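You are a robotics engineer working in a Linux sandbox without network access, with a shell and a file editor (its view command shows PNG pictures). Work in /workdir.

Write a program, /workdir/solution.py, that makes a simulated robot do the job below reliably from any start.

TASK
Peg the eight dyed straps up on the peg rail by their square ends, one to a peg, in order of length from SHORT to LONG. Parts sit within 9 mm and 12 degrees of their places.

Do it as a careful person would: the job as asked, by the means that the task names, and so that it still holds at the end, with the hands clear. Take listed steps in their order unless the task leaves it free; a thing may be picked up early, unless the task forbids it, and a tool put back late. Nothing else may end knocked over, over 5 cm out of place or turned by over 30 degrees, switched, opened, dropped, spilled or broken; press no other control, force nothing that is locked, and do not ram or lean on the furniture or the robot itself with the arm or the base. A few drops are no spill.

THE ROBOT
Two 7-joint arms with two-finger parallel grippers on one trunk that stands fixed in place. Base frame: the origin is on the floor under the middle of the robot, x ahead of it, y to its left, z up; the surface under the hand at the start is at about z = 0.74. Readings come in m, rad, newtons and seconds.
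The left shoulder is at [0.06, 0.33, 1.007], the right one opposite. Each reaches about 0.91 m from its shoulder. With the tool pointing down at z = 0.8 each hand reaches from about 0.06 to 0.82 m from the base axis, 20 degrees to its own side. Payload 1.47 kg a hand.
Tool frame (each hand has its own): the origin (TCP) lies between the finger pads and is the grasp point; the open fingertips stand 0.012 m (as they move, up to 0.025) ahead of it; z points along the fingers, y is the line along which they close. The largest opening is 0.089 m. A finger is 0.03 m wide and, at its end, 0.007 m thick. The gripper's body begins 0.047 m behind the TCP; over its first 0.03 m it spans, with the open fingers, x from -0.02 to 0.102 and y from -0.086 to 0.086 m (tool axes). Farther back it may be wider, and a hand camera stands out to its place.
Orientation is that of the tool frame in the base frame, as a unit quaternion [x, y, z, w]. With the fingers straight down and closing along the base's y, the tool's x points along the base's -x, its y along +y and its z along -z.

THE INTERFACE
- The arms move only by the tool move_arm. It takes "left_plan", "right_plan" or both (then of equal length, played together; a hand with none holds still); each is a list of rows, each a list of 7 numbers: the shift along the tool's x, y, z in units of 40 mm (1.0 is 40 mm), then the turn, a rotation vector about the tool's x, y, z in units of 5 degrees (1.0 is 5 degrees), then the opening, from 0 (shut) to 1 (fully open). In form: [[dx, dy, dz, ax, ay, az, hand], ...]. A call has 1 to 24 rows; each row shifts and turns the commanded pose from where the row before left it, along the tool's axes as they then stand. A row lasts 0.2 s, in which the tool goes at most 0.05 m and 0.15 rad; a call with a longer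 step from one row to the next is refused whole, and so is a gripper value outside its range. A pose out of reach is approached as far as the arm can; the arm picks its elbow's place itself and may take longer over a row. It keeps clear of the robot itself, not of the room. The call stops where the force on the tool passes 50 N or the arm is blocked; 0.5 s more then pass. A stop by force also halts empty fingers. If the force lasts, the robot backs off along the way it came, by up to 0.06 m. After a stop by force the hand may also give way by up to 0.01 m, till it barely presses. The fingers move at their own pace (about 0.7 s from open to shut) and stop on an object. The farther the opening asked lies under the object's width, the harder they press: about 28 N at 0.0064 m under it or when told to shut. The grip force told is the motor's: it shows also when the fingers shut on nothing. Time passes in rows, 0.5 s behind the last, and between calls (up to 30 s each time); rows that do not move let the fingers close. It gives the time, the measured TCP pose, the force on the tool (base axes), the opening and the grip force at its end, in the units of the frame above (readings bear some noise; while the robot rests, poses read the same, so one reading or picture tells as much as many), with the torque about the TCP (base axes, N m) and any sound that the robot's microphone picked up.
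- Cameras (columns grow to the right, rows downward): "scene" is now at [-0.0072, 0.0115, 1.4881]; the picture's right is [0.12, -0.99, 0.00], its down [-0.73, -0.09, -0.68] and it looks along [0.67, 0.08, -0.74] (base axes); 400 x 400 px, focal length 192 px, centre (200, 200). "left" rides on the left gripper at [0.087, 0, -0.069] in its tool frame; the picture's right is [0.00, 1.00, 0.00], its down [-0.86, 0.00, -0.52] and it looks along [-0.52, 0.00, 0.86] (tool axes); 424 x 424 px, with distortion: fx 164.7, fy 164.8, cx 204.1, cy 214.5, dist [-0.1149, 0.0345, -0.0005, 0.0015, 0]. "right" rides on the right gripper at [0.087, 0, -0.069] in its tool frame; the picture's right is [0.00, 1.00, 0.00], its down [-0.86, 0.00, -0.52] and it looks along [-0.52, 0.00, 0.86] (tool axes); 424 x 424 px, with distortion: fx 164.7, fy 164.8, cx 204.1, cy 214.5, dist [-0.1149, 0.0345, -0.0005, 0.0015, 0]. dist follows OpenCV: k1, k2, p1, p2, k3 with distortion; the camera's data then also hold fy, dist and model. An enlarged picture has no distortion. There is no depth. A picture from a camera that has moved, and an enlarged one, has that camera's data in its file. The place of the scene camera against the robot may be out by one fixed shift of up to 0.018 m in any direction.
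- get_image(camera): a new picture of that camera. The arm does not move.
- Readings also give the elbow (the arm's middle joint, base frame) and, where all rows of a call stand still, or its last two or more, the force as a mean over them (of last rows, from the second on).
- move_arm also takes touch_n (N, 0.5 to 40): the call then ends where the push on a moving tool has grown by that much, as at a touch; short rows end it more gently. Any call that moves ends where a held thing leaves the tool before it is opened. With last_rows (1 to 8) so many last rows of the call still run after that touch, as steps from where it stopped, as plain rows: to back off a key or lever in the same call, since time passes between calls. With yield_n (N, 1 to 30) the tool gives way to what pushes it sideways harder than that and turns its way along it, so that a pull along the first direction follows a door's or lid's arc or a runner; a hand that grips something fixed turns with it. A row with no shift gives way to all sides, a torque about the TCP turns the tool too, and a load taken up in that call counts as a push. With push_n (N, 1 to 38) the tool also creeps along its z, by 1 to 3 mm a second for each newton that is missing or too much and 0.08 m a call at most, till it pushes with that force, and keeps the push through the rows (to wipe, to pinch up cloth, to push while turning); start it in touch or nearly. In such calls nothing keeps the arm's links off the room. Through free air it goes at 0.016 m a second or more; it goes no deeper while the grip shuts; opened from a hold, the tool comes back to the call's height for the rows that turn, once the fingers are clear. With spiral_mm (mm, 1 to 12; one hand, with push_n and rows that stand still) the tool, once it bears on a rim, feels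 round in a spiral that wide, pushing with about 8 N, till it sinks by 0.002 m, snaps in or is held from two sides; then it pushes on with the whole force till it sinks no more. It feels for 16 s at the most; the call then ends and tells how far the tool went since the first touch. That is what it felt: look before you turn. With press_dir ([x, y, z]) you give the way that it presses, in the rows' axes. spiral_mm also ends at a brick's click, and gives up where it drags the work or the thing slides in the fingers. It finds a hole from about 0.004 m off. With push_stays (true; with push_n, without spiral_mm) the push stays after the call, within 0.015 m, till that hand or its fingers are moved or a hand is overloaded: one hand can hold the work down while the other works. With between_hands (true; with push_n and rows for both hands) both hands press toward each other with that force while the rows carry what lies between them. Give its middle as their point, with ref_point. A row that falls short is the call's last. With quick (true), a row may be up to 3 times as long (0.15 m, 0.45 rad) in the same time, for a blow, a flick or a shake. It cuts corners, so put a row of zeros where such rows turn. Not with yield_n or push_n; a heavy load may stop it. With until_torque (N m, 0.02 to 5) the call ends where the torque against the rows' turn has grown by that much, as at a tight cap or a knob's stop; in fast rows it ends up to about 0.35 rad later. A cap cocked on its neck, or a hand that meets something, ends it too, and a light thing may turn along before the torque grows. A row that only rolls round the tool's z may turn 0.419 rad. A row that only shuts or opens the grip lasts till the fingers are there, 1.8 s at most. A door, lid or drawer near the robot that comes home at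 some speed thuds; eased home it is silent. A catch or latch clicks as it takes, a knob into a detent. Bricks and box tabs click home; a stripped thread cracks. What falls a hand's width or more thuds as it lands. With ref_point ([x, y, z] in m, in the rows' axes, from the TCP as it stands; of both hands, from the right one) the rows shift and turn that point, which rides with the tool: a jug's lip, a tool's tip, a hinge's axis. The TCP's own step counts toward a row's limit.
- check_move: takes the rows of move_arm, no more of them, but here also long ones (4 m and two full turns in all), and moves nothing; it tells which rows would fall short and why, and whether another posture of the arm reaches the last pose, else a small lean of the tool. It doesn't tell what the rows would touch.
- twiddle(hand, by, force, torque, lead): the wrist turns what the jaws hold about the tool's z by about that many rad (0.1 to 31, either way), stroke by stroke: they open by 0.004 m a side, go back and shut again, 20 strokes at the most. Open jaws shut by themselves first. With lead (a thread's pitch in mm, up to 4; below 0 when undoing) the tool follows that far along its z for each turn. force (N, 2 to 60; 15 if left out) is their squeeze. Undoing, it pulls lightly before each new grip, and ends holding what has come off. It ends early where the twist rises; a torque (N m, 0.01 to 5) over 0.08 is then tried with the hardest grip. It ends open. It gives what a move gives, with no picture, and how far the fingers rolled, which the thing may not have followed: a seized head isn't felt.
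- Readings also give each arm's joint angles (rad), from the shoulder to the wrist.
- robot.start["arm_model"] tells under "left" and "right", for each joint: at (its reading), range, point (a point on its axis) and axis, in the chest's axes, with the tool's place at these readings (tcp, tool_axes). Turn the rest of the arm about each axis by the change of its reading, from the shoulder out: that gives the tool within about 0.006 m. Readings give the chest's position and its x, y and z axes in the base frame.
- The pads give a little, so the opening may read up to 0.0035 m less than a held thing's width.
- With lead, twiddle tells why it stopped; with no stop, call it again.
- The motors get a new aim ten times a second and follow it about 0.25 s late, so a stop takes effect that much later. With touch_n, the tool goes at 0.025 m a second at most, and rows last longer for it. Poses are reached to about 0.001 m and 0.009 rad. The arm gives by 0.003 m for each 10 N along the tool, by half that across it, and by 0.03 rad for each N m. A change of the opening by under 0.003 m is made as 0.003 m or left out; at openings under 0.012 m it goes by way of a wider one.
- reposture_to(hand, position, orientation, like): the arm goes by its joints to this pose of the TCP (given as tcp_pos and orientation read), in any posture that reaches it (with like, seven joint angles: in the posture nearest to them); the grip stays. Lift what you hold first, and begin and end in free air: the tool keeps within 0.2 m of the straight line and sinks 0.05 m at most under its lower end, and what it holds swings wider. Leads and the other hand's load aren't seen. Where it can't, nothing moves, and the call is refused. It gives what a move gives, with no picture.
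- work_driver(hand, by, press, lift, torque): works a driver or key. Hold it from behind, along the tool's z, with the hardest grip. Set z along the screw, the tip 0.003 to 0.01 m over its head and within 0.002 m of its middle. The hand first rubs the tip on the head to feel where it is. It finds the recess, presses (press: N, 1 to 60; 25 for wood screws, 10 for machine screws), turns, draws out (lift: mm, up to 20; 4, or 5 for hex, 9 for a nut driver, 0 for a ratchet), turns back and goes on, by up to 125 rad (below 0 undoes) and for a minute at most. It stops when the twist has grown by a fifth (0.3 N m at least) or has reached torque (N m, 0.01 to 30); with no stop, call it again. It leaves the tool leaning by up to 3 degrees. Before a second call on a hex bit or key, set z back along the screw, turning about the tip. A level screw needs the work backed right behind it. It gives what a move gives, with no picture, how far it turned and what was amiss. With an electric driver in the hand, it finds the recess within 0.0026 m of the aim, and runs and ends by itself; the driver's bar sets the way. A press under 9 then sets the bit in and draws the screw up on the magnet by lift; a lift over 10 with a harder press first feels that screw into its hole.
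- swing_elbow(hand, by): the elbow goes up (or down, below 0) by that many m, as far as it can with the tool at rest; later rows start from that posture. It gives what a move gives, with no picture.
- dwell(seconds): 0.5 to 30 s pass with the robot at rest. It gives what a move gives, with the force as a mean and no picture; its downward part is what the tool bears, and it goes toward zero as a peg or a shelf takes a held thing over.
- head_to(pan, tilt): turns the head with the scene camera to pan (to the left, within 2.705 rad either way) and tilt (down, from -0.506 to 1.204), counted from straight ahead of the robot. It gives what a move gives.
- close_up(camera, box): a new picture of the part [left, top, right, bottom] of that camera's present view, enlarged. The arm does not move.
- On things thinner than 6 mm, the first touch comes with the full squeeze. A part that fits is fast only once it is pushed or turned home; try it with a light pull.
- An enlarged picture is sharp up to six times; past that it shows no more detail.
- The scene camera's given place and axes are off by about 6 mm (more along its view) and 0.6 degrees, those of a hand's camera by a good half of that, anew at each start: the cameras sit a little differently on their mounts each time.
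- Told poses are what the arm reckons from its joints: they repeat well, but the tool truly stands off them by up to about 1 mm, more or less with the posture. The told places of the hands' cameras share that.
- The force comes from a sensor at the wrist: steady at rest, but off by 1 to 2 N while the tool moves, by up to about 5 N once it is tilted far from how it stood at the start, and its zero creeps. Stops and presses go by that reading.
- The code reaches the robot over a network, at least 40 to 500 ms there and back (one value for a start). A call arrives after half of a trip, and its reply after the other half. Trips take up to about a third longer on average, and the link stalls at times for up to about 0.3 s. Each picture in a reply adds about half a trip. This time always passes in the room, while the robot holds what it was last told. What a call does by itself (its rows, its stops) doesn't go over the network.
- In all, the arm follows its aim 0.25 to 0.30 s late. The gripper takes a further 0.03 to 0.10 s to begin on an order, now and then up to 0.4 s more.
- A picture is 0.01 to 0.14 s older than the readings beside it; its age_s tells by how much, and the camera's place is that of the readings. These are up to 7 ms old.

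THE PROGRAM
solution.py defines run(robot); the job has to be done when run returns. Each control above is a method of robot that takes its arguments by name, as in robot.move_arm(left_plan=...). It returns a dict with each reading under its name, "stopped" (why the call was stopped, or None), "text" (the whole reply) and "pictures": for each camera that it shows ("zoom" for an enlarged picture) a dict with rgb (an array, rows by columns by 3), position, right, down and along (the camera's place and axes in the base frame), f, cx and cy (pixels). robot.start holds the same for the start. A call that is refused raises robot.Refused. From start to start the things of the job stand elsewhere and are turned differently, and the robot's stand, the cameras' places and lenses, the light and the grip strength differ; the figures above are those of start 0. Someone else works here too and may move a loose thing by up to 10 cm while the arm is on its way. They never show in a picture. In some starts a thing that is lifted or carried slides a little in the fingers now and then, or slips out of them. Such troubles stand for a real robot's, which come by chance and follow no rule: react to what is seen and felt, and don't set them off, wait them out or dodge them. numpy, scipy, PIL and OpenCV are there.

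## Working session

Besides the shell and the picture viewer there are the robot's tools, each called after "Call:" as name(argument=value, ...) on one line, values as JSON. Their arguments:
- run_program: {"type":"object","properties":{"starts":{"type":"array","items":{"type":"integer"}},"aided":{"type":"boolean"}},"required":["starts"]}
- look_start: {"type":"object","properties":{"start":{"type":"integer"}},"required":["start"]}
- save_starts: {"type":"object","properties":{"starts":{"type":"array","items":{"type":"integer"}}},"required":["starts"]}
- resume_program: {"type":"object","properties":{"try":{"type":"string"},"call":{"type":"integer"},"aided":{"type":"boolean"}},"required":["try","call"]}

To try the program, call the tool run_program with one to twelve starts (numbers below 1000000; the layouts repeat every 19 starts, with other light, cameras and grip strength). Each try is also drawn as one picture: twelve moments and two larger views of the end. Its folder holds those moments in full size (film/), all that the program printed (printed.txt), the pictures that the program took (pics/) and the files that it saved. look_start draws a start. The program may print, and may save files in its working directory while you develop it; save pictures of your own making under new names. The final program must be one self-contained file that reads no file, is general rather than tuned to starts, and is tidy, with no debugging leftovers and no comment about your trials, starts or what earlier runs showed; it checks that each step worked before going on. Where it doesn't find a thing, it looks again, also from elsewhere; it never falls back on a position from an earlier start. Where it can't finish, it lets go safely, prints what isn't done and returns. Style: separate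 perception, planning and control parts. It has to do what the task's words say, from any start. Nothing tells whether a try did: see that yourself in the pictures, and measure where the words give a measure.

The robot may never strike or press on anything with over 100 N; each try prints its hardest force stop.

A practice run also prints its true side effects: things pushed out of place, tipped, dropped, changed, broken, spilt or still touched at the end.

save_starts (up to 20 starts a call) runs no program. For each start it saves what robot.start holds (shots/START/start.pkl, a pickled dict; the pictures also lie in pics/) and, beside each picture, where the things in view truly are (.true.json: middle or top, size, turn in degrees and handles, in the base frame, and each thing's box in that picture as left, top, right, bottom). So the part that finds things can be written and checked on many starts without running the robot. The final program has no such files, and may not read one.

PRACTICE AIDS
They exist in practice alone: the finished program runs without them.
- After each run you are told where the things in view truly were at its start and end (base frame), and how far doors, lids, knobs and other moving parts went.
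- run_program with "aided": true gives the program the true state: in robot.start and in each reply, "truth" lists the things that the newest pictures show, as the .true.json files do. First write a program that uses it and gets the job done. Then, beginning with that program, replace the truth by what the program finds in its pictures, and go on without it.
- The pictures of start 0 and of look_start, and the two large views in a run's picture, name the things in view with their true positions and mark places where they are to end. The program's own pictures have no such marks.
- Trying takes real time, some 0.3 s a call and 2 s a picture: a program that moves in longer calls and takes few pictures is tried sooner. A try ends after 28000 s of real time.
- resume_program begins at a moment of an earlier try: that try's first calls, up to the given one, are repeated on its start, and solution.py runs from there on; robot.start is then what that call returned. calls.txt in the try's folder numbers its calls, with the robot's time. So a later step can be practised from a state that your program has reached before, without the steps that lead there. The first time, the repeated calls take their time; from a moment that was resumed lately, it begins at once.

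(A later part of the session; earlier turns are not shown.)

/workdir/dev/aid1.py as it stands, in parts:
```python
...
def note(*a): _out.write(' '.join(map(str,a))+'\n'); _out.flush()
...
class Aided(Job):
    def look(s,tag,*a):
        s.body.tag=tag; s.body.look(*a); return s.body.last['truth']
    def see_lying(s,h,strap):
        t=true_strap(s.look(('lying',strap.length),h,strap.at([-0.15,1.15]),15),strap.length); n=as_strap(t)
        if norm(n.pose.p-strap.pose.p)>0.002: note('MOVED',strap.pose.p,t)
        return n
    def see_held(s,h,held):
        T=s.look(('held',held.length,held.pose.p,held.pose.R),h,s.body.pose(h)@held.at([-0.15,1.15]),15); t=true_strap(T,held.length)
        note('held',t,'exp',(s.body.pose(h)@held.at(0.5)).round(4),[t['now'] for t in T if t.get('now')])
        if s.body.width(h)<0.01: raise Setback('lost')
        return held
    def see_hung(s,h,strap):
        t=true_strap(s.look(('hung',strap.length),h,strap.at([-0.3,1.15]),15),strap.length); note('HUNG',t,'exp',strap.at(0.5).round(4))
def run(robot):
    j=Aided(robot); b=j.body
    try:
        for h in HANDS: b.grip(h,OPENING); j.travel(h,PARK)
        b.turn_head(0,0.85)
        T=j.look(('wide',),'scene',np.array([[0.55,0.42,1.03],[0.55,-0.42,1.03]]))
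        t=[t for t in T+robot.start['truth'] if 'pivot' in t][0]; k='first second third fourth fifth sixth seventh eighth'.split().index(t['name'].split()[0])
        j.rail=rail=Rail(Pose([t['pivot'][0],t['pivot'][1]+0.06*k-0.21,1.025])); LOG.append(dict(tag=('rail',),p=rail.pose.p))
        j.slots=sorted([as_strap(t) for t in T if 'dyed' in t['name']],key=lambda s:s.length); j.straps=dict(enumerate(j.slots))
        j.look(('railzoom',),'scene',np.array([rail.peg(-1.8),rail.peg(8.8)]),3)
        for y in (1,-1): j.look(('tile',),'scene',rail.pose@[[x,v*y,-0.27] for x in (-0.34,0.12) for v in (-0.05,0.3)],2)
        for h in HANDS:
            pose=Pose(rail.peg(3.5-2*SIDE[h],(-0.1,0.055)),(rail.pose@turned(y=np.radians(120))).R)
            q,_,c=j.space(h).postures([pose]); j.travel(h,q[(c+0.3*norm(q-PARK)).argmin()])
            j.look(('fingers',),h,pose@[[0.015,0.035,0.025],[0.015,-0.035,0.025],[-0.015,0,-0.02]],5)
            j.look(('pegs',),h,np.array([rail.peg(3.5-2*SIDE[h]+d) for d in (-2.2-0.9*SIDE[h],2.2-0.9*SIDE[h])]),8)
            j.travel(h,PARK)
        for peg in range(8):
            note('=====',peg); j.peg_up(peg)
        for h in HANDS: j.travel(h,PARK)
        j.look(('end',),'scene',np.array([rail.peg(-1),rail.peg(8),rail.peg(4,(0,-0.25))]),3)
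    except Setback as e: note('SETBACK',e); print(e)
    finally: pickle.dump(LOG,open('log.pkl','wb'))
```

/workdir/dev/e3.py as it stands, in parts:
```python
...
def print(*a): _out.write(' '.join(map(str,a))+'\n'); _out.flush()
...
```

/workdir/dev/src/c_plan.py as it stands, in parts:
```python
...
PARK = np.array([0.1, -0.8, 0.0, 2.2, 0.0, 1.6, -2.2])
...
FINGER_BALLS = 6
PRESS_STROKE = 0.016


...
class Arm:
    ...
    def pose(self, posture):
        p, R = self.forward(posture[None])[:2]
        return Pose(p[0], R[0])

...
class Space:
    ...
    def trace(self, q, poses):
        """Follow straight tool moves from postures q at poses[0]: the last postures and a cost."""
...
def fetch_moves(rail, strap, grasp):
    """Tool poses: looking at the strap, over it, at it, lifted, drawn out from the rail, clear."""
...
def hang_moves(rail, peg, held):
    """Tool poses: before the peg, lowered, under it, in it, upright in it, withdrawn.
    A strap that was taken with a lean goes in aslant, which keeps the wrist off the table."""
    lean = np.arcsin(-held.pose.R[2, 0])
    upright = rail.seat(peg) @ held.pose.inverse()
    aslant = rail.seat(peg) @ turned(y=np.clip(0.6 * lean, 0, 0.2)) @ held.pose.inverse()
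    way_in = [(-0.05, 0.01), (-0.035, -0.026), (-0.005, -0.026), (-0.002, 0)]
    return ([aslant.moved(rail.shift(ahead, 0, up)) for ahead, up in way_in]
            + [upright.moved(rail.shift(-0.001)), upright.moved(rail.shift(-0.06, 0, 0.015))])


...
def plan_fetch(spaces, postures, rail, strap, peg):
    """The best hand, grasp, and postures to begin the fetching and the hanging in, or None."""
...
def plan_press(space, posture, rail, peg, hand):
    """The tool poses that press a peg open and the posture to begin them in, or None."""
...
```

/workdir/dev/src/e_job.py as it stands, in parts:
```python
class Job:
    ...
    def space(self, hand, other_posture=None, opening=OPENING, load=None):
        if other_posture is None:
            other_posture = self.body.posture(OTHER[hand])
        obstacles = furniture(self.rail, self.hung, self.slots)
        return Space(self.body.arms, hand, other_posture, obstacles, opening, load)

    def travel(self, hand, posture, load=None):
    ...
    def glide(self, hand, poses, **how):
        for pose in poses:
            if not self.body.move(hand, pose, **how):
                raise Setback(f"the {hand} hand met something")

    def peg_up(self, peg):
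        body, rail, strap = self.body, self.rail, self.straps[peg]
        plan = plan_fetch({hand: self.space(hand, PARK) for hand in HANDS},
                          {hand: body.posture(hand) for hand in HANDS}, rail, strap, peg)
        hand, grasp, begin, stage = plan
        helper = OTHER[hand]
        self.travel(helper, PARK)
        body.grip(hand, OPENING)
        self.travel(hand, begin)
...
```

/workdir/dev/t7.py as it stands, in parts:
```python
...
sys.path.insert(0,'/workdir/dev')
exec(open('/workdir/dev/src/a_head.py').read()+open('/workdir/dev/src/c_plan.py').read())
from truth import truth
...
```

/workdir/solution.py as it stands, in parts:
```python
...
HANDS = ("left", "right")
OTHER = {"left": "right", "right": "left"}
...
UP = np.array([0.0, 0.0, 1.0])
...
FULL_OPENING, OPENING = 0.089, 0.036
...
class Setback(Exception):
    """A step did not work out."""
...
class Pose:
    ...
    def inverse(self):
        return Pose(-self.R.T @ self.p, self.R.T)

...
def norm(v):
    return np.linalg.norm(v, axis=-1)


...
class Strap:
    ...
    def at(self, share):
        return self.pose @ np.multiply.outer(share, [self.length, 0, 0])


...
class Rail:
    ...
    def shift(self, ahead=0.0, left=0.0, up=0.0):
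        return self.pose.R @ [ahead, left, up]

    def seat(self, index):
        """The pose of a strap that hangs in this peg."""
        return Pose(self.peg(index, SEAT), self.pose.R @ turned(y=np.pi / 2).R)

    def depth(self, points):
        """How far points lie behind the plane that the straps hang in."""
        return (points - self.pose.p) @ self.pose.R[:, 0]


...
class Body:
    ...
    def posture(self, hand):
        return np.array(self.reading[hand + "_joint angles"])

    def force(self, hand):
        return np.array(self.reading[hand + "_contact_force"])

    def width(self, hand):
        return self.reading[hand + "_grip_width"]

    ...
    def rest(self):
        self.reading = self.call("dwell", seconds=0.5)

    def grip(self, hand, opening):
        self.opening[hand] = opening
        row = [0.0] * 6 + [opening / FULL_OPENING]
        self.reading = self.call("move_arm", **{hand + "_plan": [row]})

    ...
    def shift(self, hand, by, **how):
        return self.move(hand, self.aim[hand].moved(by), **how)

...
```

View /tmp/m.png

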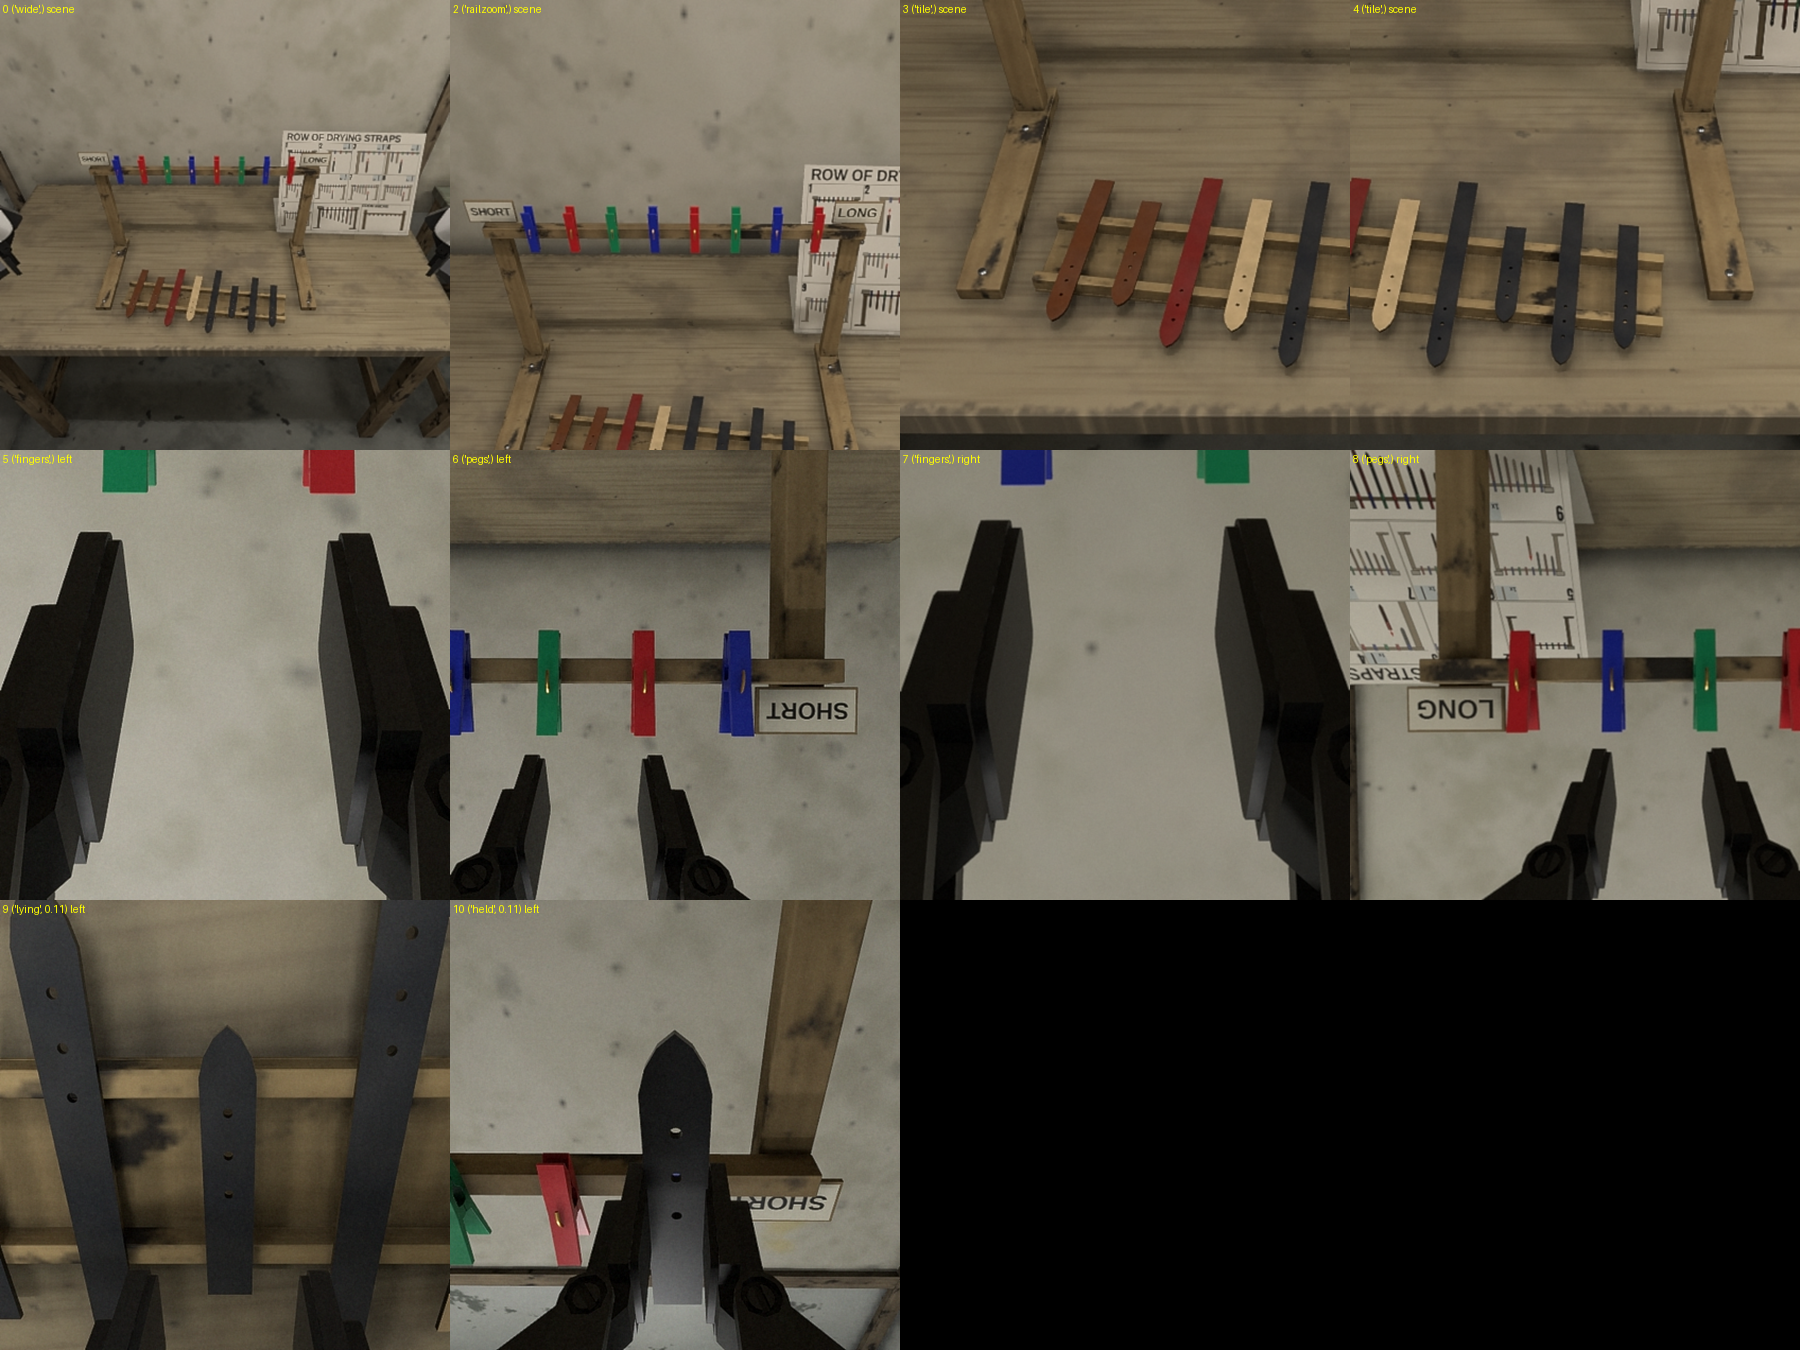

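```bash
cd /workdir && cut -c1-520 runs/018_start11/trace.txt; cat runs/016_start11/calls.txt | tail -12 | cut -c1-200; grep -n "stopped in row" runs/016_start11/trace.txt | head -1
```

```text
[ 0.759  1.201 -0.115  0.639  0.251 -0.019 -0.145]
t63.5 move r [0.7506, 0.2509, 1.063] F [-10.0, -3.3, -0.5] w 0.0  
x aim [5. 0. 0.] at [2.8 0.4 0.4] rot [ 0.1 -0.1  0.1] [ 0.75   1.237 -0.117  0.567  0.244  0.017 -0.136] [2.1] ["right joints allow a turn about the tool's z of: [3.491, -3.491]"]
t64.7 move r [0.7514, 0.253, 1.0645] F [-10.5, 2.7, 0.8] w 0.0  
x aim [10.  0.  0.] at [3.6 2.5 1.9] rot [0.7 0.1 0.2] [ 0.712  1.363 -0.054  0.333  0.065  0.12  -0.01 ] [3.9] ["right joints allow a turn about the tool's z of: [0.0, 0.0]"]
t65.9 move r [0.7515, 0.253, 1.0645] F [-10.8, 2.7, 0.9] w 0.0  
x aim [15.  0.  0.] at [3.7 2.5 1.9] rot [0.7 0.2 0.3] [ 0.71   1.365 -0.049  0.332  0.065  0.119 -0.016] [4.0] ['right hand out of reach, approached as far as the arm can: row 1 (row 1: the arm is stretched; short by 0.007 m and 0.0 rad)', "right joints allow a turn about the tool's z of: [3.142, -3.316]"]
t67.1 move r [0.7524, 0.2529, 1.0648] F [-10.9, 3.4, 1.2] w 0.0  
x aim [20.  0.  0.] at [4.6 2.4 2.2] rot [0.8 0.2 0.3] [ 0.705  1.321 -0.017  0.41   0.028  0.082 -0.009] [4.9] ['right hand out of reach, approached as far as the arm can: row 1 (row 1: the arm is stretched; short by 0.004 m and 0.0 rad)', "right joints allow a turn about the tool's z of: [3.142, -3.142]"]
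t68.3 move r [0.7525, 0.2527, 1.0649] F [-11.0, 4.7, 1.2] w 0.0  
x aim [25.  0.  0.] at [4.7 2.2 2.3] rot [0.9 0.1 0.2] [ 0.703  1.34  -0.014  0.374  0.031  0.101 -0.016] [4.8] ['right hand out of reach, approached as far as the arm can: row 1 (row 1: the arm is stretched; short by 0.004 m and 0.0 rad)', "right joints allow a turn about the tool's z of: [3.142, -3.142]"]
t69.6 move r [0.7525, 0.2527, 1.0649] F [-11.1, 4.4, 0.9] w 0.0  
x aim [30.  0.  0.] at [4.7 2.2 2.3] rot [0.8 0.2 0.3] [ 0.703  1.34  -0.012  0.374  0.031  0.101 -0.017] [4.8] ['right hand out of reach, approached as far as the arm can: row 1 (row 1: the arm is stretched; short by 0.005 m and 0.0 rad)', "right joints allow a turn about the tool's z of: [3.142, -3.142]"]
t70.8 move r [0.7526, 0.2526, 1.0649] F [-11.3, 6.0, 2.0] w 0.0  
x aim [35.  0.  0.] at [4.8 2.1 2.3] rot [1.  0.3 0.4] [ 0.7    1.314  0.003  0.426  0.023  0.073 -0.023] [5.0] ['right hand out of reach, approached as far as the arm can: row 1 (row 1: the arm is stretched; short by 0.004 m and 0.0 rad)', "right joints allow a turn about the tool's z of: [3.142, -3.142]"]
t72.0 move r [0.7546, 0.2496, 1.0655] F [-12.0, 6.9, 2.1] w 0.0  
t aim [38.  -3.7  0. ] at [ 6.8 -0.9  2.9] rot [1.2 0.3 0.3] [ 0.693  1.351  0.023  0.356  0.019  0.105 -0.037] [8.8] ["right joints allow a turn about the tool's z of: [3.142, -3.142]"]
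t73.2 move r [0.7576, 0.2464, 1.066] F [-13.6, 6.9, 3.0] w 0.0  
t aim [41.  -7.4  0. ] at [ 9.8 -4.1  3.4] rot [1.2 0.3 0.3] [ 0.684  1.346  0.042  0.365  0.019  0.101 -0.056] [13.4] ["right joints allow a turn about the tool's z of: [3.142, -3.142]"]
t74.5 move r [0.7591, 0.2441, 1.066] F [-15.1, 9.1, 3.4] w 0.0  
t aim [ 44.  -11.1   0. ] at [11.3 -6.4  3.4] rot [1.4 0.3 0.5] [ 0.679  1.356  0.063  0.342  0.023  0.113 -0.077] [16.0] ["right joints allow a turn about the tool's z of: [3.142, -3.142]"]
38 50.0 s reposture_to
39 50.2 s close_up
40 51.8 s move_arm
41 53.5 s reposture_to
42 56.0 s reposture_to
43 57.7 s reposture_to
44 60.0 s move_arm
45 62.3 s move_arm
46 63.6 s move_arm
47 64.9 s move_arm
48 66.2 s move_arm
49 67.7 s move_arm
35:t62.3 move r [0.7478, 0.2506, 1.0626] F [-1.4, 0.4, 0.6] w 0.0  stopped in row 8 (right hand): the force on the tool changed by as much as was asked; the commanded pose now lies on the row's line, as far along as t
```

```bash
cd /workdir && python3 - <<'E'
import re
s=open('dev/src/e_job.py').read()
i=s.index('    def peg_up')
s=s[:i]+'''    def open_peg(self, hand, presses):
        """Feel for the peg's tail and press it in. A stretched arm presses on by swinging."""
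        body, rail = self.body, self.rail
        self.glide(hand, presses[1:2])
        if body.shift(hand, rail.shift(0.016), touch=3, pace=0.002):
            raise Setback("the peg's tail was not felt")
        touched = rail.depth(body.pose(hand).p)
        note('tail at', ((body.pose(hand).p - presses[1].p) @ rail.pose.R - [0.007, 0, 0]).round(4))
        step = rail.shift(PRESS_STROKE)
        for _ in range(5):
            body.shift(hand, step, touch=22)
            missing = PRESS_TRAVEL - (rail.depth(body.pose(hand).p) - touched)
            if missing < 0.001 or norm(body.force(hand)) > 25:
                break
            step = rail.shift(min(missing + 0.001, 0.004))
            if body.posture(hand)[3] < STRETCHED:
                reach = body.pose(hand).p - body.arms[hand].points[0]
                step[1] = -step[0] * reach[0] / reach[1]
        note('missing', missing)
        if missing > 0.003:
            raise Setback("the peg did not open")

    def peg_up(self, peg):
        body, rail, strap = self.body, self.rail, self.straps[peg]
        plan = plan_fetch({hand: self.space(hand, PARK) for hand in HANDS},
                          {hand: body.posture(hand) for hand in HANDS}, rail, strap, peg)
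        hand, grasp, begin, stage = plan
        helper = OTHER[hand]
        self.travel(helper, PARK)
        body.grip(hand, OPENING)
        self.travel(hand, begin)
        strap = self.see_lying(hand, strap)
        moves = fetch_moves(rail, strap, grasp)
        self.glide(hand, moves[1:2])
        self.see_lying(hand, strap)
        self.glide(hand, moves[2:3], touch=5)
        body.grip(hand, 0)
        held = replace(strap, pose=body.pose(hand).inverse() @ strap.pose)
        held.pose.p[1] = 0
        self.see_held(hand, held, 'gripped')
        self.glide(hand, moves[3:])
        self.travel(hand, stage, held)
        held = self.see_held(hand, held)
        moves = hang_moves(rail, peg, held)
        seated = self.space(hand).trace(body.posture(hand)[None], moves[:-1])[0][0]
        presses, begin = plan_press(self.space(helper, seated, 0), PARK, rail, peg, helper)
        body.grip(helper, 0)
        self.travel(helper, begin)
        self.glide(hand, moves[1:3])
        self.see_held(hand, held, 'under')
        self.open_peg(helper, presses)
        self.glide(hand, moves[3:5], touch=8)
        self.see_held(hand, held, 'inside')
        self.glide(helper, presses[1::-1], pace=0.008)
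        body.rest()
        slack = body.force(hand)
        body.shift(hand, -0.003 * UP)
        note('PULL', body.force(hand) - slack, slack)
        body.shift(hand, 0.003 * UP)
        self.see_held(hand, held, 'clamped')
        body.grip(hand, OPENING)
        self.glide(hand, moves[-1:])
        self.hung[peg] = strap.length
        self.see_hung(hand, replace(strap, pose=rail.seat(peg)))
'''
open('dev/src/e_job.py','w').write(s)
s=open('dev/src/c_plan.py').read()
s=s.replace("PRESS_STROKE = 0.016\n","PRESS_STROKE, PRESS_TRAVEL = 0.016, 0.0105    # asked of the arm, and needed at the peg's tail\nSTRETCHED = 0.5                               # elbow angle\n").replace("(-0.005, -0.026)","(-0.004, -0.027)").replace("(-0.035, -0.026)","(-0.035, -0.027)")
open('dev/src/c_plan.py','w').write(s)
s=open('dev/aid1.py').read()
s=s.replace("def see_held(s,h,held):","def see_held(s,h,held,tag='held'):").replace("s.look(('held',","s.look((tag,").replace("note('held',t,","note(tag,t,")
s=s.replace("        if s.body.width(h)<0.01","        if tag in('under','clamped'): s.look((tag+'2',held.length,held.pose.p,held.pose.R),OTHER[h],s.body.pose(h)@held.at([-0.5,1.1]),10)\n        if s.body.width(h)<0.01")
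s=s.replace("            note('=====',peg); j.peg_up(peg)\n","""            note('=====',peg)
            try: j.peg_up(peg)
            except Setback as e:
                if 'lost' not in str(e): raise
                note('LOST'); print('lost',peg)
                for h in HANDS:
                    if rail.depth(b.pose(h).p)>-0.08: b.shift(h,[-0.05,0,0.01])
                for h in HANDS: j.travel(h,PARK)
                for y in (1,-1): j.look(('tile',),'scene',rail.pose@[[x,v*y,-0.27] for x in (-0.34,0.12) for v in (-0.05,0.3)],2)
""")
open('dev/aid1.py','w').write(s)
E
cat dev/src/[a-e]_*.py dev/aid1.py > solution.py; python3 -c "import solution"
```

```text
(no output)
```

Call:
run_program(starts=[11,4], aided=true)

```text
start 11: the program ran to its end; ended at 495 s after 385 calls; force stops 0; side effects: none; picture: runs/019_start11/film.png
truly, at the start (base frame, m): black dyed short strap middle [0.586, -0.022, 0.759], turned -97.0 degrees; brown dyed short strap middle [0.611, 0.184, 0.759], turned -97.0 degrees; black dyed short strap middle [0.574, -0.126, 0.759], turned -97.0 degrees; beige dyed short strap middle [0.598, 0.081, 0.759], turned -97.0 degrees; brown dyed short strap middle [0.617, 0.236, 0.759], turned -97.0 degrees; black dyed short strap middle [0.58, -0.074, 0.759], turned -97.0 degrees; red dyed short strap middle [0.604, 0.133, 0.759], turned -97.0 degrees; black dyed short strap middle [0.592, 0.029, 0.759], turned -97.0 degrees; seventh rail peg jaw middle [0.775, -0.1, 1.022], turned to -0.0 degrees (shut 0.0, open 27.0); eighth rail peg jaw middle [0.775, -0.16, 1.022], turned to -0.0 degrees (shut 0.0, open 27.0); sixth rail peg jaw middle [0.775, -0.04, 1.022], turned to -0.0 degrees (shut 0.0, open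 27.0); second rail peg jaw middle [0.775, 0.2, 1.022], turned to -0.0 degrees (shut 0.0, open 27.0)
truly, at the end (base frame, m): black dyed short strap middle [0.779, 0.26, 0.957], turned -90.0 degrees; brown dyed short strap middle [0.779, 0.2, 0.948], turned -90.0 degrees; black dyed short strap middle [0.779, 0.14, 0.941], turned -90.0 degrees; beige dyed short strap middle [0.779, 0.079, 0.934], turned -90.0 degrees; brown dyed short strap middle [0.779, 0.02, 0.926], turned -90.0 degrees; black dyed short strap middle [0.779, -0.039, 0.919], turned -90.0 degrees; red dyed short strap middle [0.779, -0.1, 0.911], turned -90.0 degrees; black dyed short strap middle [0.779, -0.159, 0.903], turned -90.0 degrees
truly, parts that move: seventh rail peg jaw turns from 0 (shut) to 27 (open) degrees: -0 at the start, -0 to 19 on the way, 4.9 at the end; eighth rail peg jaw turns from 0 (shut) to 27 (open) degrees: -0 at the start, -0 to 18.3 on the way, 5.1 at the end; sixth rail peg jaw turns from 0 (shut) to 27 (open) degrees: -0 at the start, -0 to 20.7 on the way, 5.3 at the end; second rail peg jaw turns from 0 (shut) to 27 (open) degrees: -0 at the start, -0 to 16.4 on the way, 5 at the end; first rail peg jaw turns from 0 (shut) to 27 (open) degrees: -0 at the start, -0 to 14.2 on the way, 4.8 at the end; third rail peg jaw turns from 0 (shut) to 27 (open) degrees: -0 at the start, -0 to 19.2 on the way, 5 at the end; fourth rail peg jaw turns from 0 (shut) to 27 (open) degrees: -0 at the start, -0 to 22.4 on the way, 5.5 at the end; fifth rail peg jaw turns from 0 (shut) to 27 (open) degrees: -0 at the start, -0 to 17.5 on the way, 4.9 at the end

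start 4: the program ran to its end; ended at 457 s after 375 calls; force stops 0; side effects: none; picture: runs/019_start4/film.png
truly, at the start (base frame, m): black dyed short strap middle [0.515, -0.124, 0.759], turned -88.0 degrees; brown dyed short strap middle [0.508, 0.084, 0.759], turned -88.0 degrees; black dyed short strap middle [0.518, -0.227, 0.759], turned -88.0 degrees; beige dyed short strap middle [0.511, -0.02, 0.759], turned -88.0 degrees; brown dyed short strap middle [0.506, 0.136, 0.759], turned -88.0 degrees; black dyed short strap middle [0.516, -0.176, 0.759], turned -88.0 degrees; red dyed short strap middle [0.509, 0.032, 0.759], turned -88.0 degrees; black dyed short strap middle [0.513, -0.072, 0.759], turned -88.0 degrees; first rail peg jaw middle [0.575, 0.16, 1.022], turned to -0.0 degrees (shut 0.0, open 27.0); second rail peg jaw middle [0.575, 0.1, 1.022], turned to -0.0 degrees (shut 0.0, open 27.0); third rail peg jaw middle [0.575, 0.04, 1.022], turned to -0.0 degrees (shut 0.0, open 27.0); seventh rail peg jaw middle [0.575, -0.2, 1.022], turned to -0.0 degrees (shut 0.0, open 27.0); sixth rail peg jaw middle [0.575, -0.14, 1.022], turned to -0.0 degrees (shut 0.0, open 27.0); eighth rail peg jaw middle [0.575, -0.26, 1.022], turned to -0.0 degrees (shut 0.0, open 27.0); fifth rail peg jaw middle [0.575, -0.08, 1.022], turned to -0.0 degrees (shut 0.0, open 27.0)
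truly, at the end (base frame, m): black dyed short strap middle [0.579, 0.159, 0.955], turned -90.0 degrees; brown dyed short strap middle [0.579, 0.1, 0.949], turned -90.0 degrees; black dyed short strap middle [0.579, 0.04, 0.941], turned -90.0 degrees; beige dyed short strap middle [0.579, -0.019, 0.933], turned -90.0 degrees; brown dyed short strap middle [0.579, -0.081, 0.926], turned -90.0 degrees; black dyed short strap middle [0.579, -0.14, 0.919], turned -90.0 degrees; red dyed short strap middle [0.579, -0.2, 0.91], turned -90.0 degrees; black dyed short strap middle [0.579, -0.26, 0.904], turned -90.0 degrees; eighth rail peg jaw middle [0.575, -0.26, 1.022], turned to 4.7 degrees (shut 0.0, open 27.0); seventh rail peg jaw middle [0.575, -0.2, 1.022], turned to 4.7 degrees (shut 0.0, open 27.0); first rail peg jaw middle [0.575, 0.16, 1.022], turned to 5.0 degrees (shut 0.0, open 27.0); sixth rail peg jaw middle [0.575, -0.14, 1.022], turned to 4.9 degrees (shut 0.0, open 27.0); second rail peg jaw middle [0.575, 0.1, 1.022], turned to 4.9 degrees (shut 0.0, open 27.0); fifth rail peg jaw middle [0.575, -0.08, 1.022], turned to 4.9 degrees (shut 0.0, open 27.0); third rail peg jaw middle [0.575, 0.04, 1.022], turned to 5.5 degrees (shut 0.0, open 27.0); fourth rail peg jaw middle [0.575, -0.02, 1.022], turned to 5.0 degrees (shut 0.0, open 27.0)
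truly, parts that move: first rail peg jaw turns from 0 (shut) to 27 (open) degrees: -0 at the start, -0 to 20.2 on the way, 5 at the end; second rail peg jaw turns from 0 (shut) to 27 (open) degrees: -0 at the start, -0 to 18.2 on the way, 4.9 at the end; third rail peg jaw turns from 0 (shut) to 27 (open) degrees: -0 at the start, -0 to 22.1 on the way, 5.5 at the end; seventh rail peg jaw turns from 0 (shut) to 27 (open) degrees: -0 at the start, -0 to 18 on the way, 4.7 at the end; sixth rail peg jaw turns from 0 (shut) to 27 (open) degrees: -0 at the start, -0 to 19 on the way, 4.9 at the end; eighth rail peg jaw turns from 0 (shut) to 27 (open) degrees: -0 at the start, -0 to 17.9 on the way, 4.7 at the end; fifth rail peg jaw turns from 0 (shut) to 27 (open) degrees: -0 at the start, -0 to 16.6 on the way, 4.9 at the end; fourth rail peg jaw turns from 0 (shut) to 27 (open) degrees: -0 at the start, -0 to 19.5 on the way, 5 at the end
```

View /workdir/runs/019_start4/film.png

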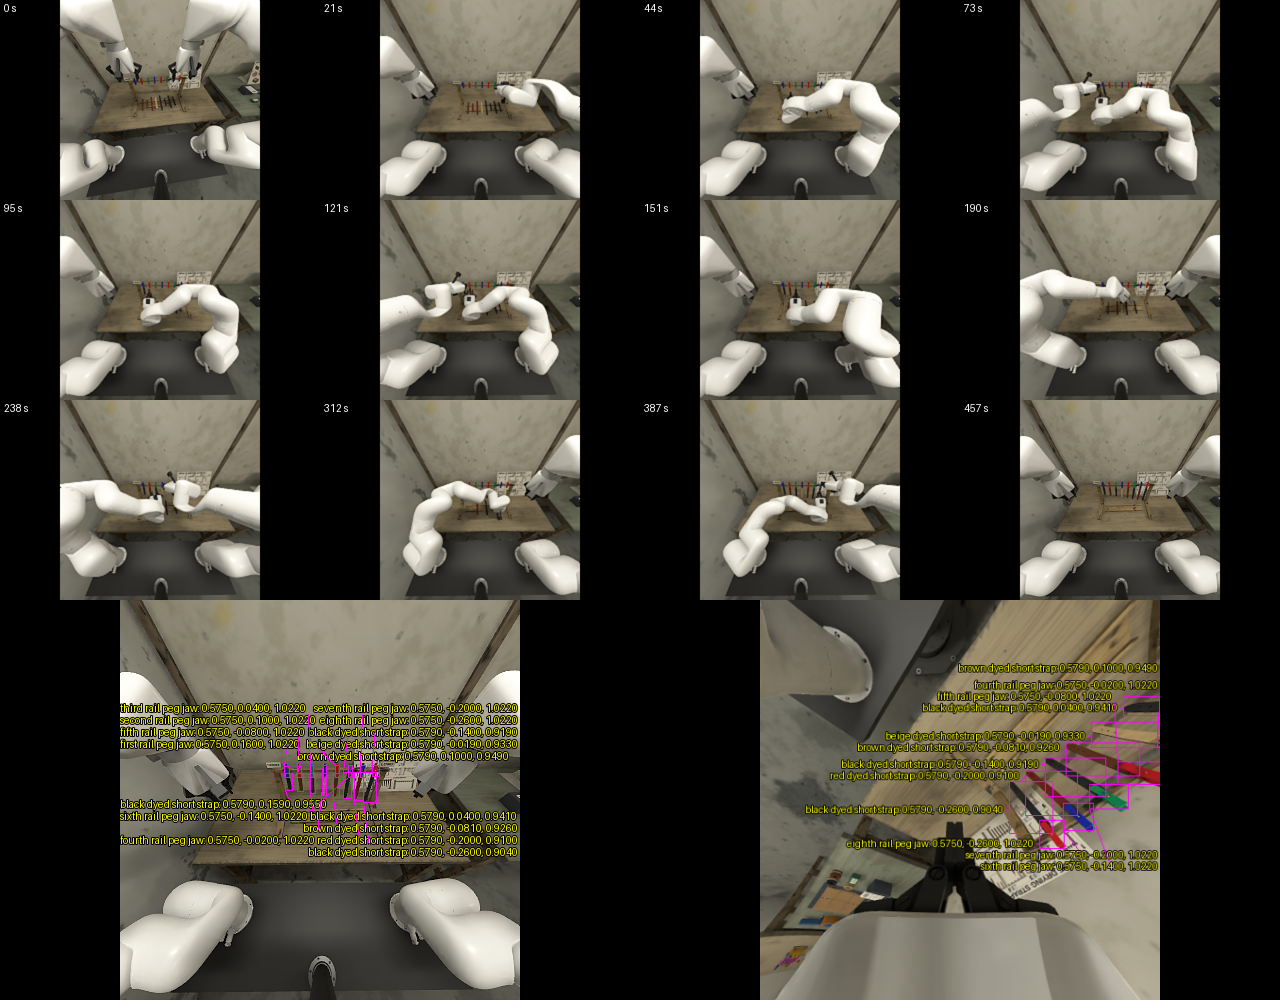

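```bash
cd /workdir; for r in runs/019*; do grep -E "PULL|tail at|missing|MOVED|LOST|SETB" $r/trace.txt | cut -c1-70 | paste - - - ; done; sed -n '/===== 3/,/===== 4/p' runs/019_start4/trace.txt | cut -c1-220
```

```text
tail at [ 0.0019 -0.0008  0.0009]	missing 0.0004000000000000028	PULL [-0.2 -0.1  3.2] [ 1.3  0.3 -2.2]
tail at [0.0016 0.0006 0.0002]	missing -0.0006999999999999871	PULL [-0.3  0.   3.4] [ 0.4  0.5 -2.9]
tail at [ 0.0014 -0.0002 -0.0006]	missing -0.001699999999999988	PULL [0.2 0.5 2.4] [ 2.9 -0.4 -0.2]
tail at [ 0.0017 -0.0002  0.0003]	missing -0.0036000000000000008	PULL [-0.8  0.1  2.7] [ 3.   0.  -0.1]
tail at [0.0016 0.0004 0.0002]	missing -0.001100000000000054	PULL [-0.4  0.   3. ] [ 0.6 -0.1 -2.4]
tail at [ 0.0017  0.0003 -0.0002]	missing -0.0026	PULL [-0.3  0.1  2.3] [ 0.7  0.2 -1.8]
tail at [0.0021 0.0005 0.0004]	missing -0.00139999999999991	PULL [ 0.5 -0.4  2.8] [-0.1  0.3 -2.3]
tail at [ 0.0021 -0.0006  0.0011]	missing -0.000999999999999954	PULL [ 0.4 -0.2  2.9] [ 3.  -0.7  0.2]
tail at [ 0.0018 -0.0001  0.0002]	missing -0.002200000000000044	PULL [-1.1 -0.8  3.2] [-2.8  0.4 -0.8]
tail at [0.0015 0.0002 0.0002]	missing -0.001299999999999921	PULL [0.2 0.1 3.3] [ 1.1  0.2 -0.7]
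tail at [ 0.0017 -0.0005  0.0002]	missing -0.003099999999999945	PULL [-2.  -0.5  4.4] [ 1.2  0.4 -1.2]
tail at [0.0015 0.0009 0.0001]	missing -0.001999999999999955	PULL [-0.3  0.4  3.4] [ 0.5 -0.6 -2.1]
tail at [ 0.0012 -0.0001 -0.0002]	missing -0.00010000000000005317	PULL [-0.6 -0.1  3.3] [ 2.4  0.5 -1.2]
tail at [0.0018 0.0001 0.0005]	missing -0.001699999999999988	PULL [-0.8  0.4  3.5] [ 0.5 -0.4 -1.3]
tail at [0.0016 0.0005 0.0003]	missing -0.001400000000000021	PULL [-0.2  0.1  3.3] [ 1.1 -0.7 -2.2]
tail at [ 0.0016 -0.0001  0.    ]	missing -0.001199999999999932	PULL [ 0.1 -0.2  3.3] [ 1.4 -0.6 -2.1]
===== 3
t180.5 repo r [0.3703, -0.1672, 0.9478] F [-0.6, -0.2, -1.7] w 0.0356 dq 0.09 
t182.2 repo r [0.3531, -0.2591, 0.9298] F [-0.8, -0.6, -1.1] w 0.0356 dq 0.07 
t183.8 repo r [0.3388, -0.2908, 1.0079] F [-0.7, -0.6, -0.7] w 0.0356 dq 0.03 
t185.5 repo r [0.3192, -0.3036, 1.1496] F [-0.2, -0.2, -0.3] w 0.0356 dq 0.04 
t186.8 move l [0.4897, 0.0639, 1.0909] F [0.7, -0.6, -1.7] w 0.036  
t188.6 repo l [0.4931, -0.0317, 1.0461] F [0.6, -0.3, -1.2] w 0.036 dq 0.02 
t190.4 repo l [0.4588, -0.0653, 0.9436] F [0.2, -0.7, -0.3] w 0.036 dq 0.03 
t192.2 repo l [0.4599, -0.02, 0.8439] F [-0.4, -0.3, -0.1] w 0.036 dq 0.01 
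t194.0 move l [0.5173, -0.0203, 0.7993] F [0.1, -0.1, -0.2] w 0.036  
t195.8 move l [0.5164, -0.0198, 0.7745] F [-0.1, 0.0, -0.2] w 0.036  
t197.0 move l [0.5163, -0.0197, 0.7744] F [0.0, 0.1, -0.4] w 0.0188  
gripped {'name': 'beige dyed short strap', 'centre': [0.511, -0.02, 0.759], 'size': [0.019, 0.155, 0.003], 'yaw': -88.0, 'tilt': 0, 'foot_top_z': [0.758, 0.761]} exp [ 0.511  -0.02    0.7595] [5.5, 4.9]
t198.2 move l [0.5163, -0.0197, 0.7989] F [-0.3, -0.1, -0.3] w 0.0188  
t199.9 move l [0.4482, -0.0196, 0.7995] F [-0.3, -0.2, -0.3] w 0.0188  
t201.4 move l [0.4483, -0.0199, 0.8596] F [0.0, 0.1, -0.5] w 0.0188  
t203.2 repo l [0.4684, 0.0498, 0.8544] F [-0.7, 0.3, -1.3] w 0.0188 dq 0.02 
t205.0 repo l [0.498, -0.0113, 0.9346] F [0.7, -0.2, -2.8] w 0.0188 dq 0.03 
t206.1 repo l [0.5083, -0.0206, 0.952] F [0.5, -0.3, -2.4] w 0.0188 dq 0.01 
held {'name': 'beige dyed short strap', 'centre': [0.523, -0.02, 0.945], 'size': [0.019, 0.155, 0.003], 'yaw': -90.0, 'tilt': 85, 'foot_top_z': [0.867, 1.022]} exp [ 0.5227 -0.0207  0.9455] [5.5, 4.9, 5.0]
t207.7 move r [0.3196, -0.304, 1.1495] F [-0.4, -0.3, -0.3] w 0.0  
t209.3 repo r [0.4007, -0.0882, 1.1925] F [0.0, 0.1, -0.2] w 0.0 dq 0.03 
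t211.1 repo r [0.4724, -0.0156, 1.2151] F [0.2, 0.2, -0.1] w 0.0 dq 0.01 
t212.7 repo r [0.4888, -0.044, 1.0894] F [0.4, 0.3, -0.2] w 0.0 dq 0.07 
t214.1 move l [0.5236, -0.0198, 0.9138] F [0.6, -0.4, -2.5] w 0.0188  
t215.3 move l [0.554, -0.0196, 0.9134] F [0.7, -0.2, -2.4] w 0.0188  
under {'name': 'beige dyed short strap', 'centre': [0.569, -0.019, 0.906], 'size': [0.019, 0.155, 0.003], 'yaw': -90.0, 'tilt': 85, 'foot_top_z': [0.829, 0.984]} exp [ 0.5684 -0.0197  0.9069] [5.5, 4.9, 5.0]
t217.2 move r [0.5394, -0.0275, 1.0682] F [0.0, 0.3, -0.2] w 0.0  
t219.3 move r [0.548, -0.0272, 1.0677] F [-1.6, 0.1, 0.7] w 0.0  stopped in row 8 (right hand): the force on the tool changed by as much as was asked; the commanded pose now lies on the row's line, as far along as t
tail at [0.0015 0.0009 0.0001]
t220.7 move r [0.5605, -0.0273, 1.069] F [-10.6, -2.8, 4.0] w 0.0  
missing -0.001999999999999955
t222.4 move l [0.5558, -0.0197, 0.9409] F [0.6, -0.6, -2.6] w 0.0188  
t224.3 move l [0.5628, -0.0189, 0.9393] F [0.7, -0.8, -2.4] w 0.0188  
inside {'name': 'beige dyed short strap', 'centre': [0.578, -0.019, 0.933], 'size': [0.019, 0.155, 0.003], 'yaw': -90.0, 'tilt': 90, 'foot_top_z': [0.856, 1.011]} exp [ 0.5777 -0.019   0.9339] [19.5, 5.5, 4.9, 5.0]
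t226.1 move r [0.54, -0.0283, 1.0683] F [0.2, 0.2, -0.1] w 0.0  
t228.3 move r [0.4894, -0.0434, 1.0909] F [0.3, 0.2, -0.2] w 0.0  
t230.3 move l [0.5633, -0.0193, 0.9388] F [0.2, -0.2, 1.3] w 0.0188  
PULL [-0.3  0.4  3.4] [ 0.5 -0.6 -2.1]
t231.2 move l [0.563, -0.0191, 0.9387] F [0.2, 0.2, -2.1] w 0.0188  
clamped {'name': 'beige dyed short strap', 'centre': [0.579, -0.019, 0.933], 'size': [0.019, 0.155, 0.003], 'yaw': -90.0, 'tilt': 90, 'foot_top_z': [0.855, 1.011]} exp [ 0.5779 -0.0192  0.9334] [5.8, 5.5, 4.9, 5.0]
t233.4 move l [0.563, -0.0192, 0.9388] F [0.6, -0.2, -2.7] w 0.0356  
t235.1 move l [0.5036, -0.0192, 0.954] F [1.0, -0.5, -2.6] w 0.0356  
HUNG {'name': 'beige dyed short strap', 'centre': [0.579, -0.019, 0.933], 'size': [0.019, 0.155, 0.003], 'yaw': -90.0, 'tilt': 90, 'foot_top_z': [0.855, 1.011]} exp [ 0.579 -0.02   0.934]
===== 4
```

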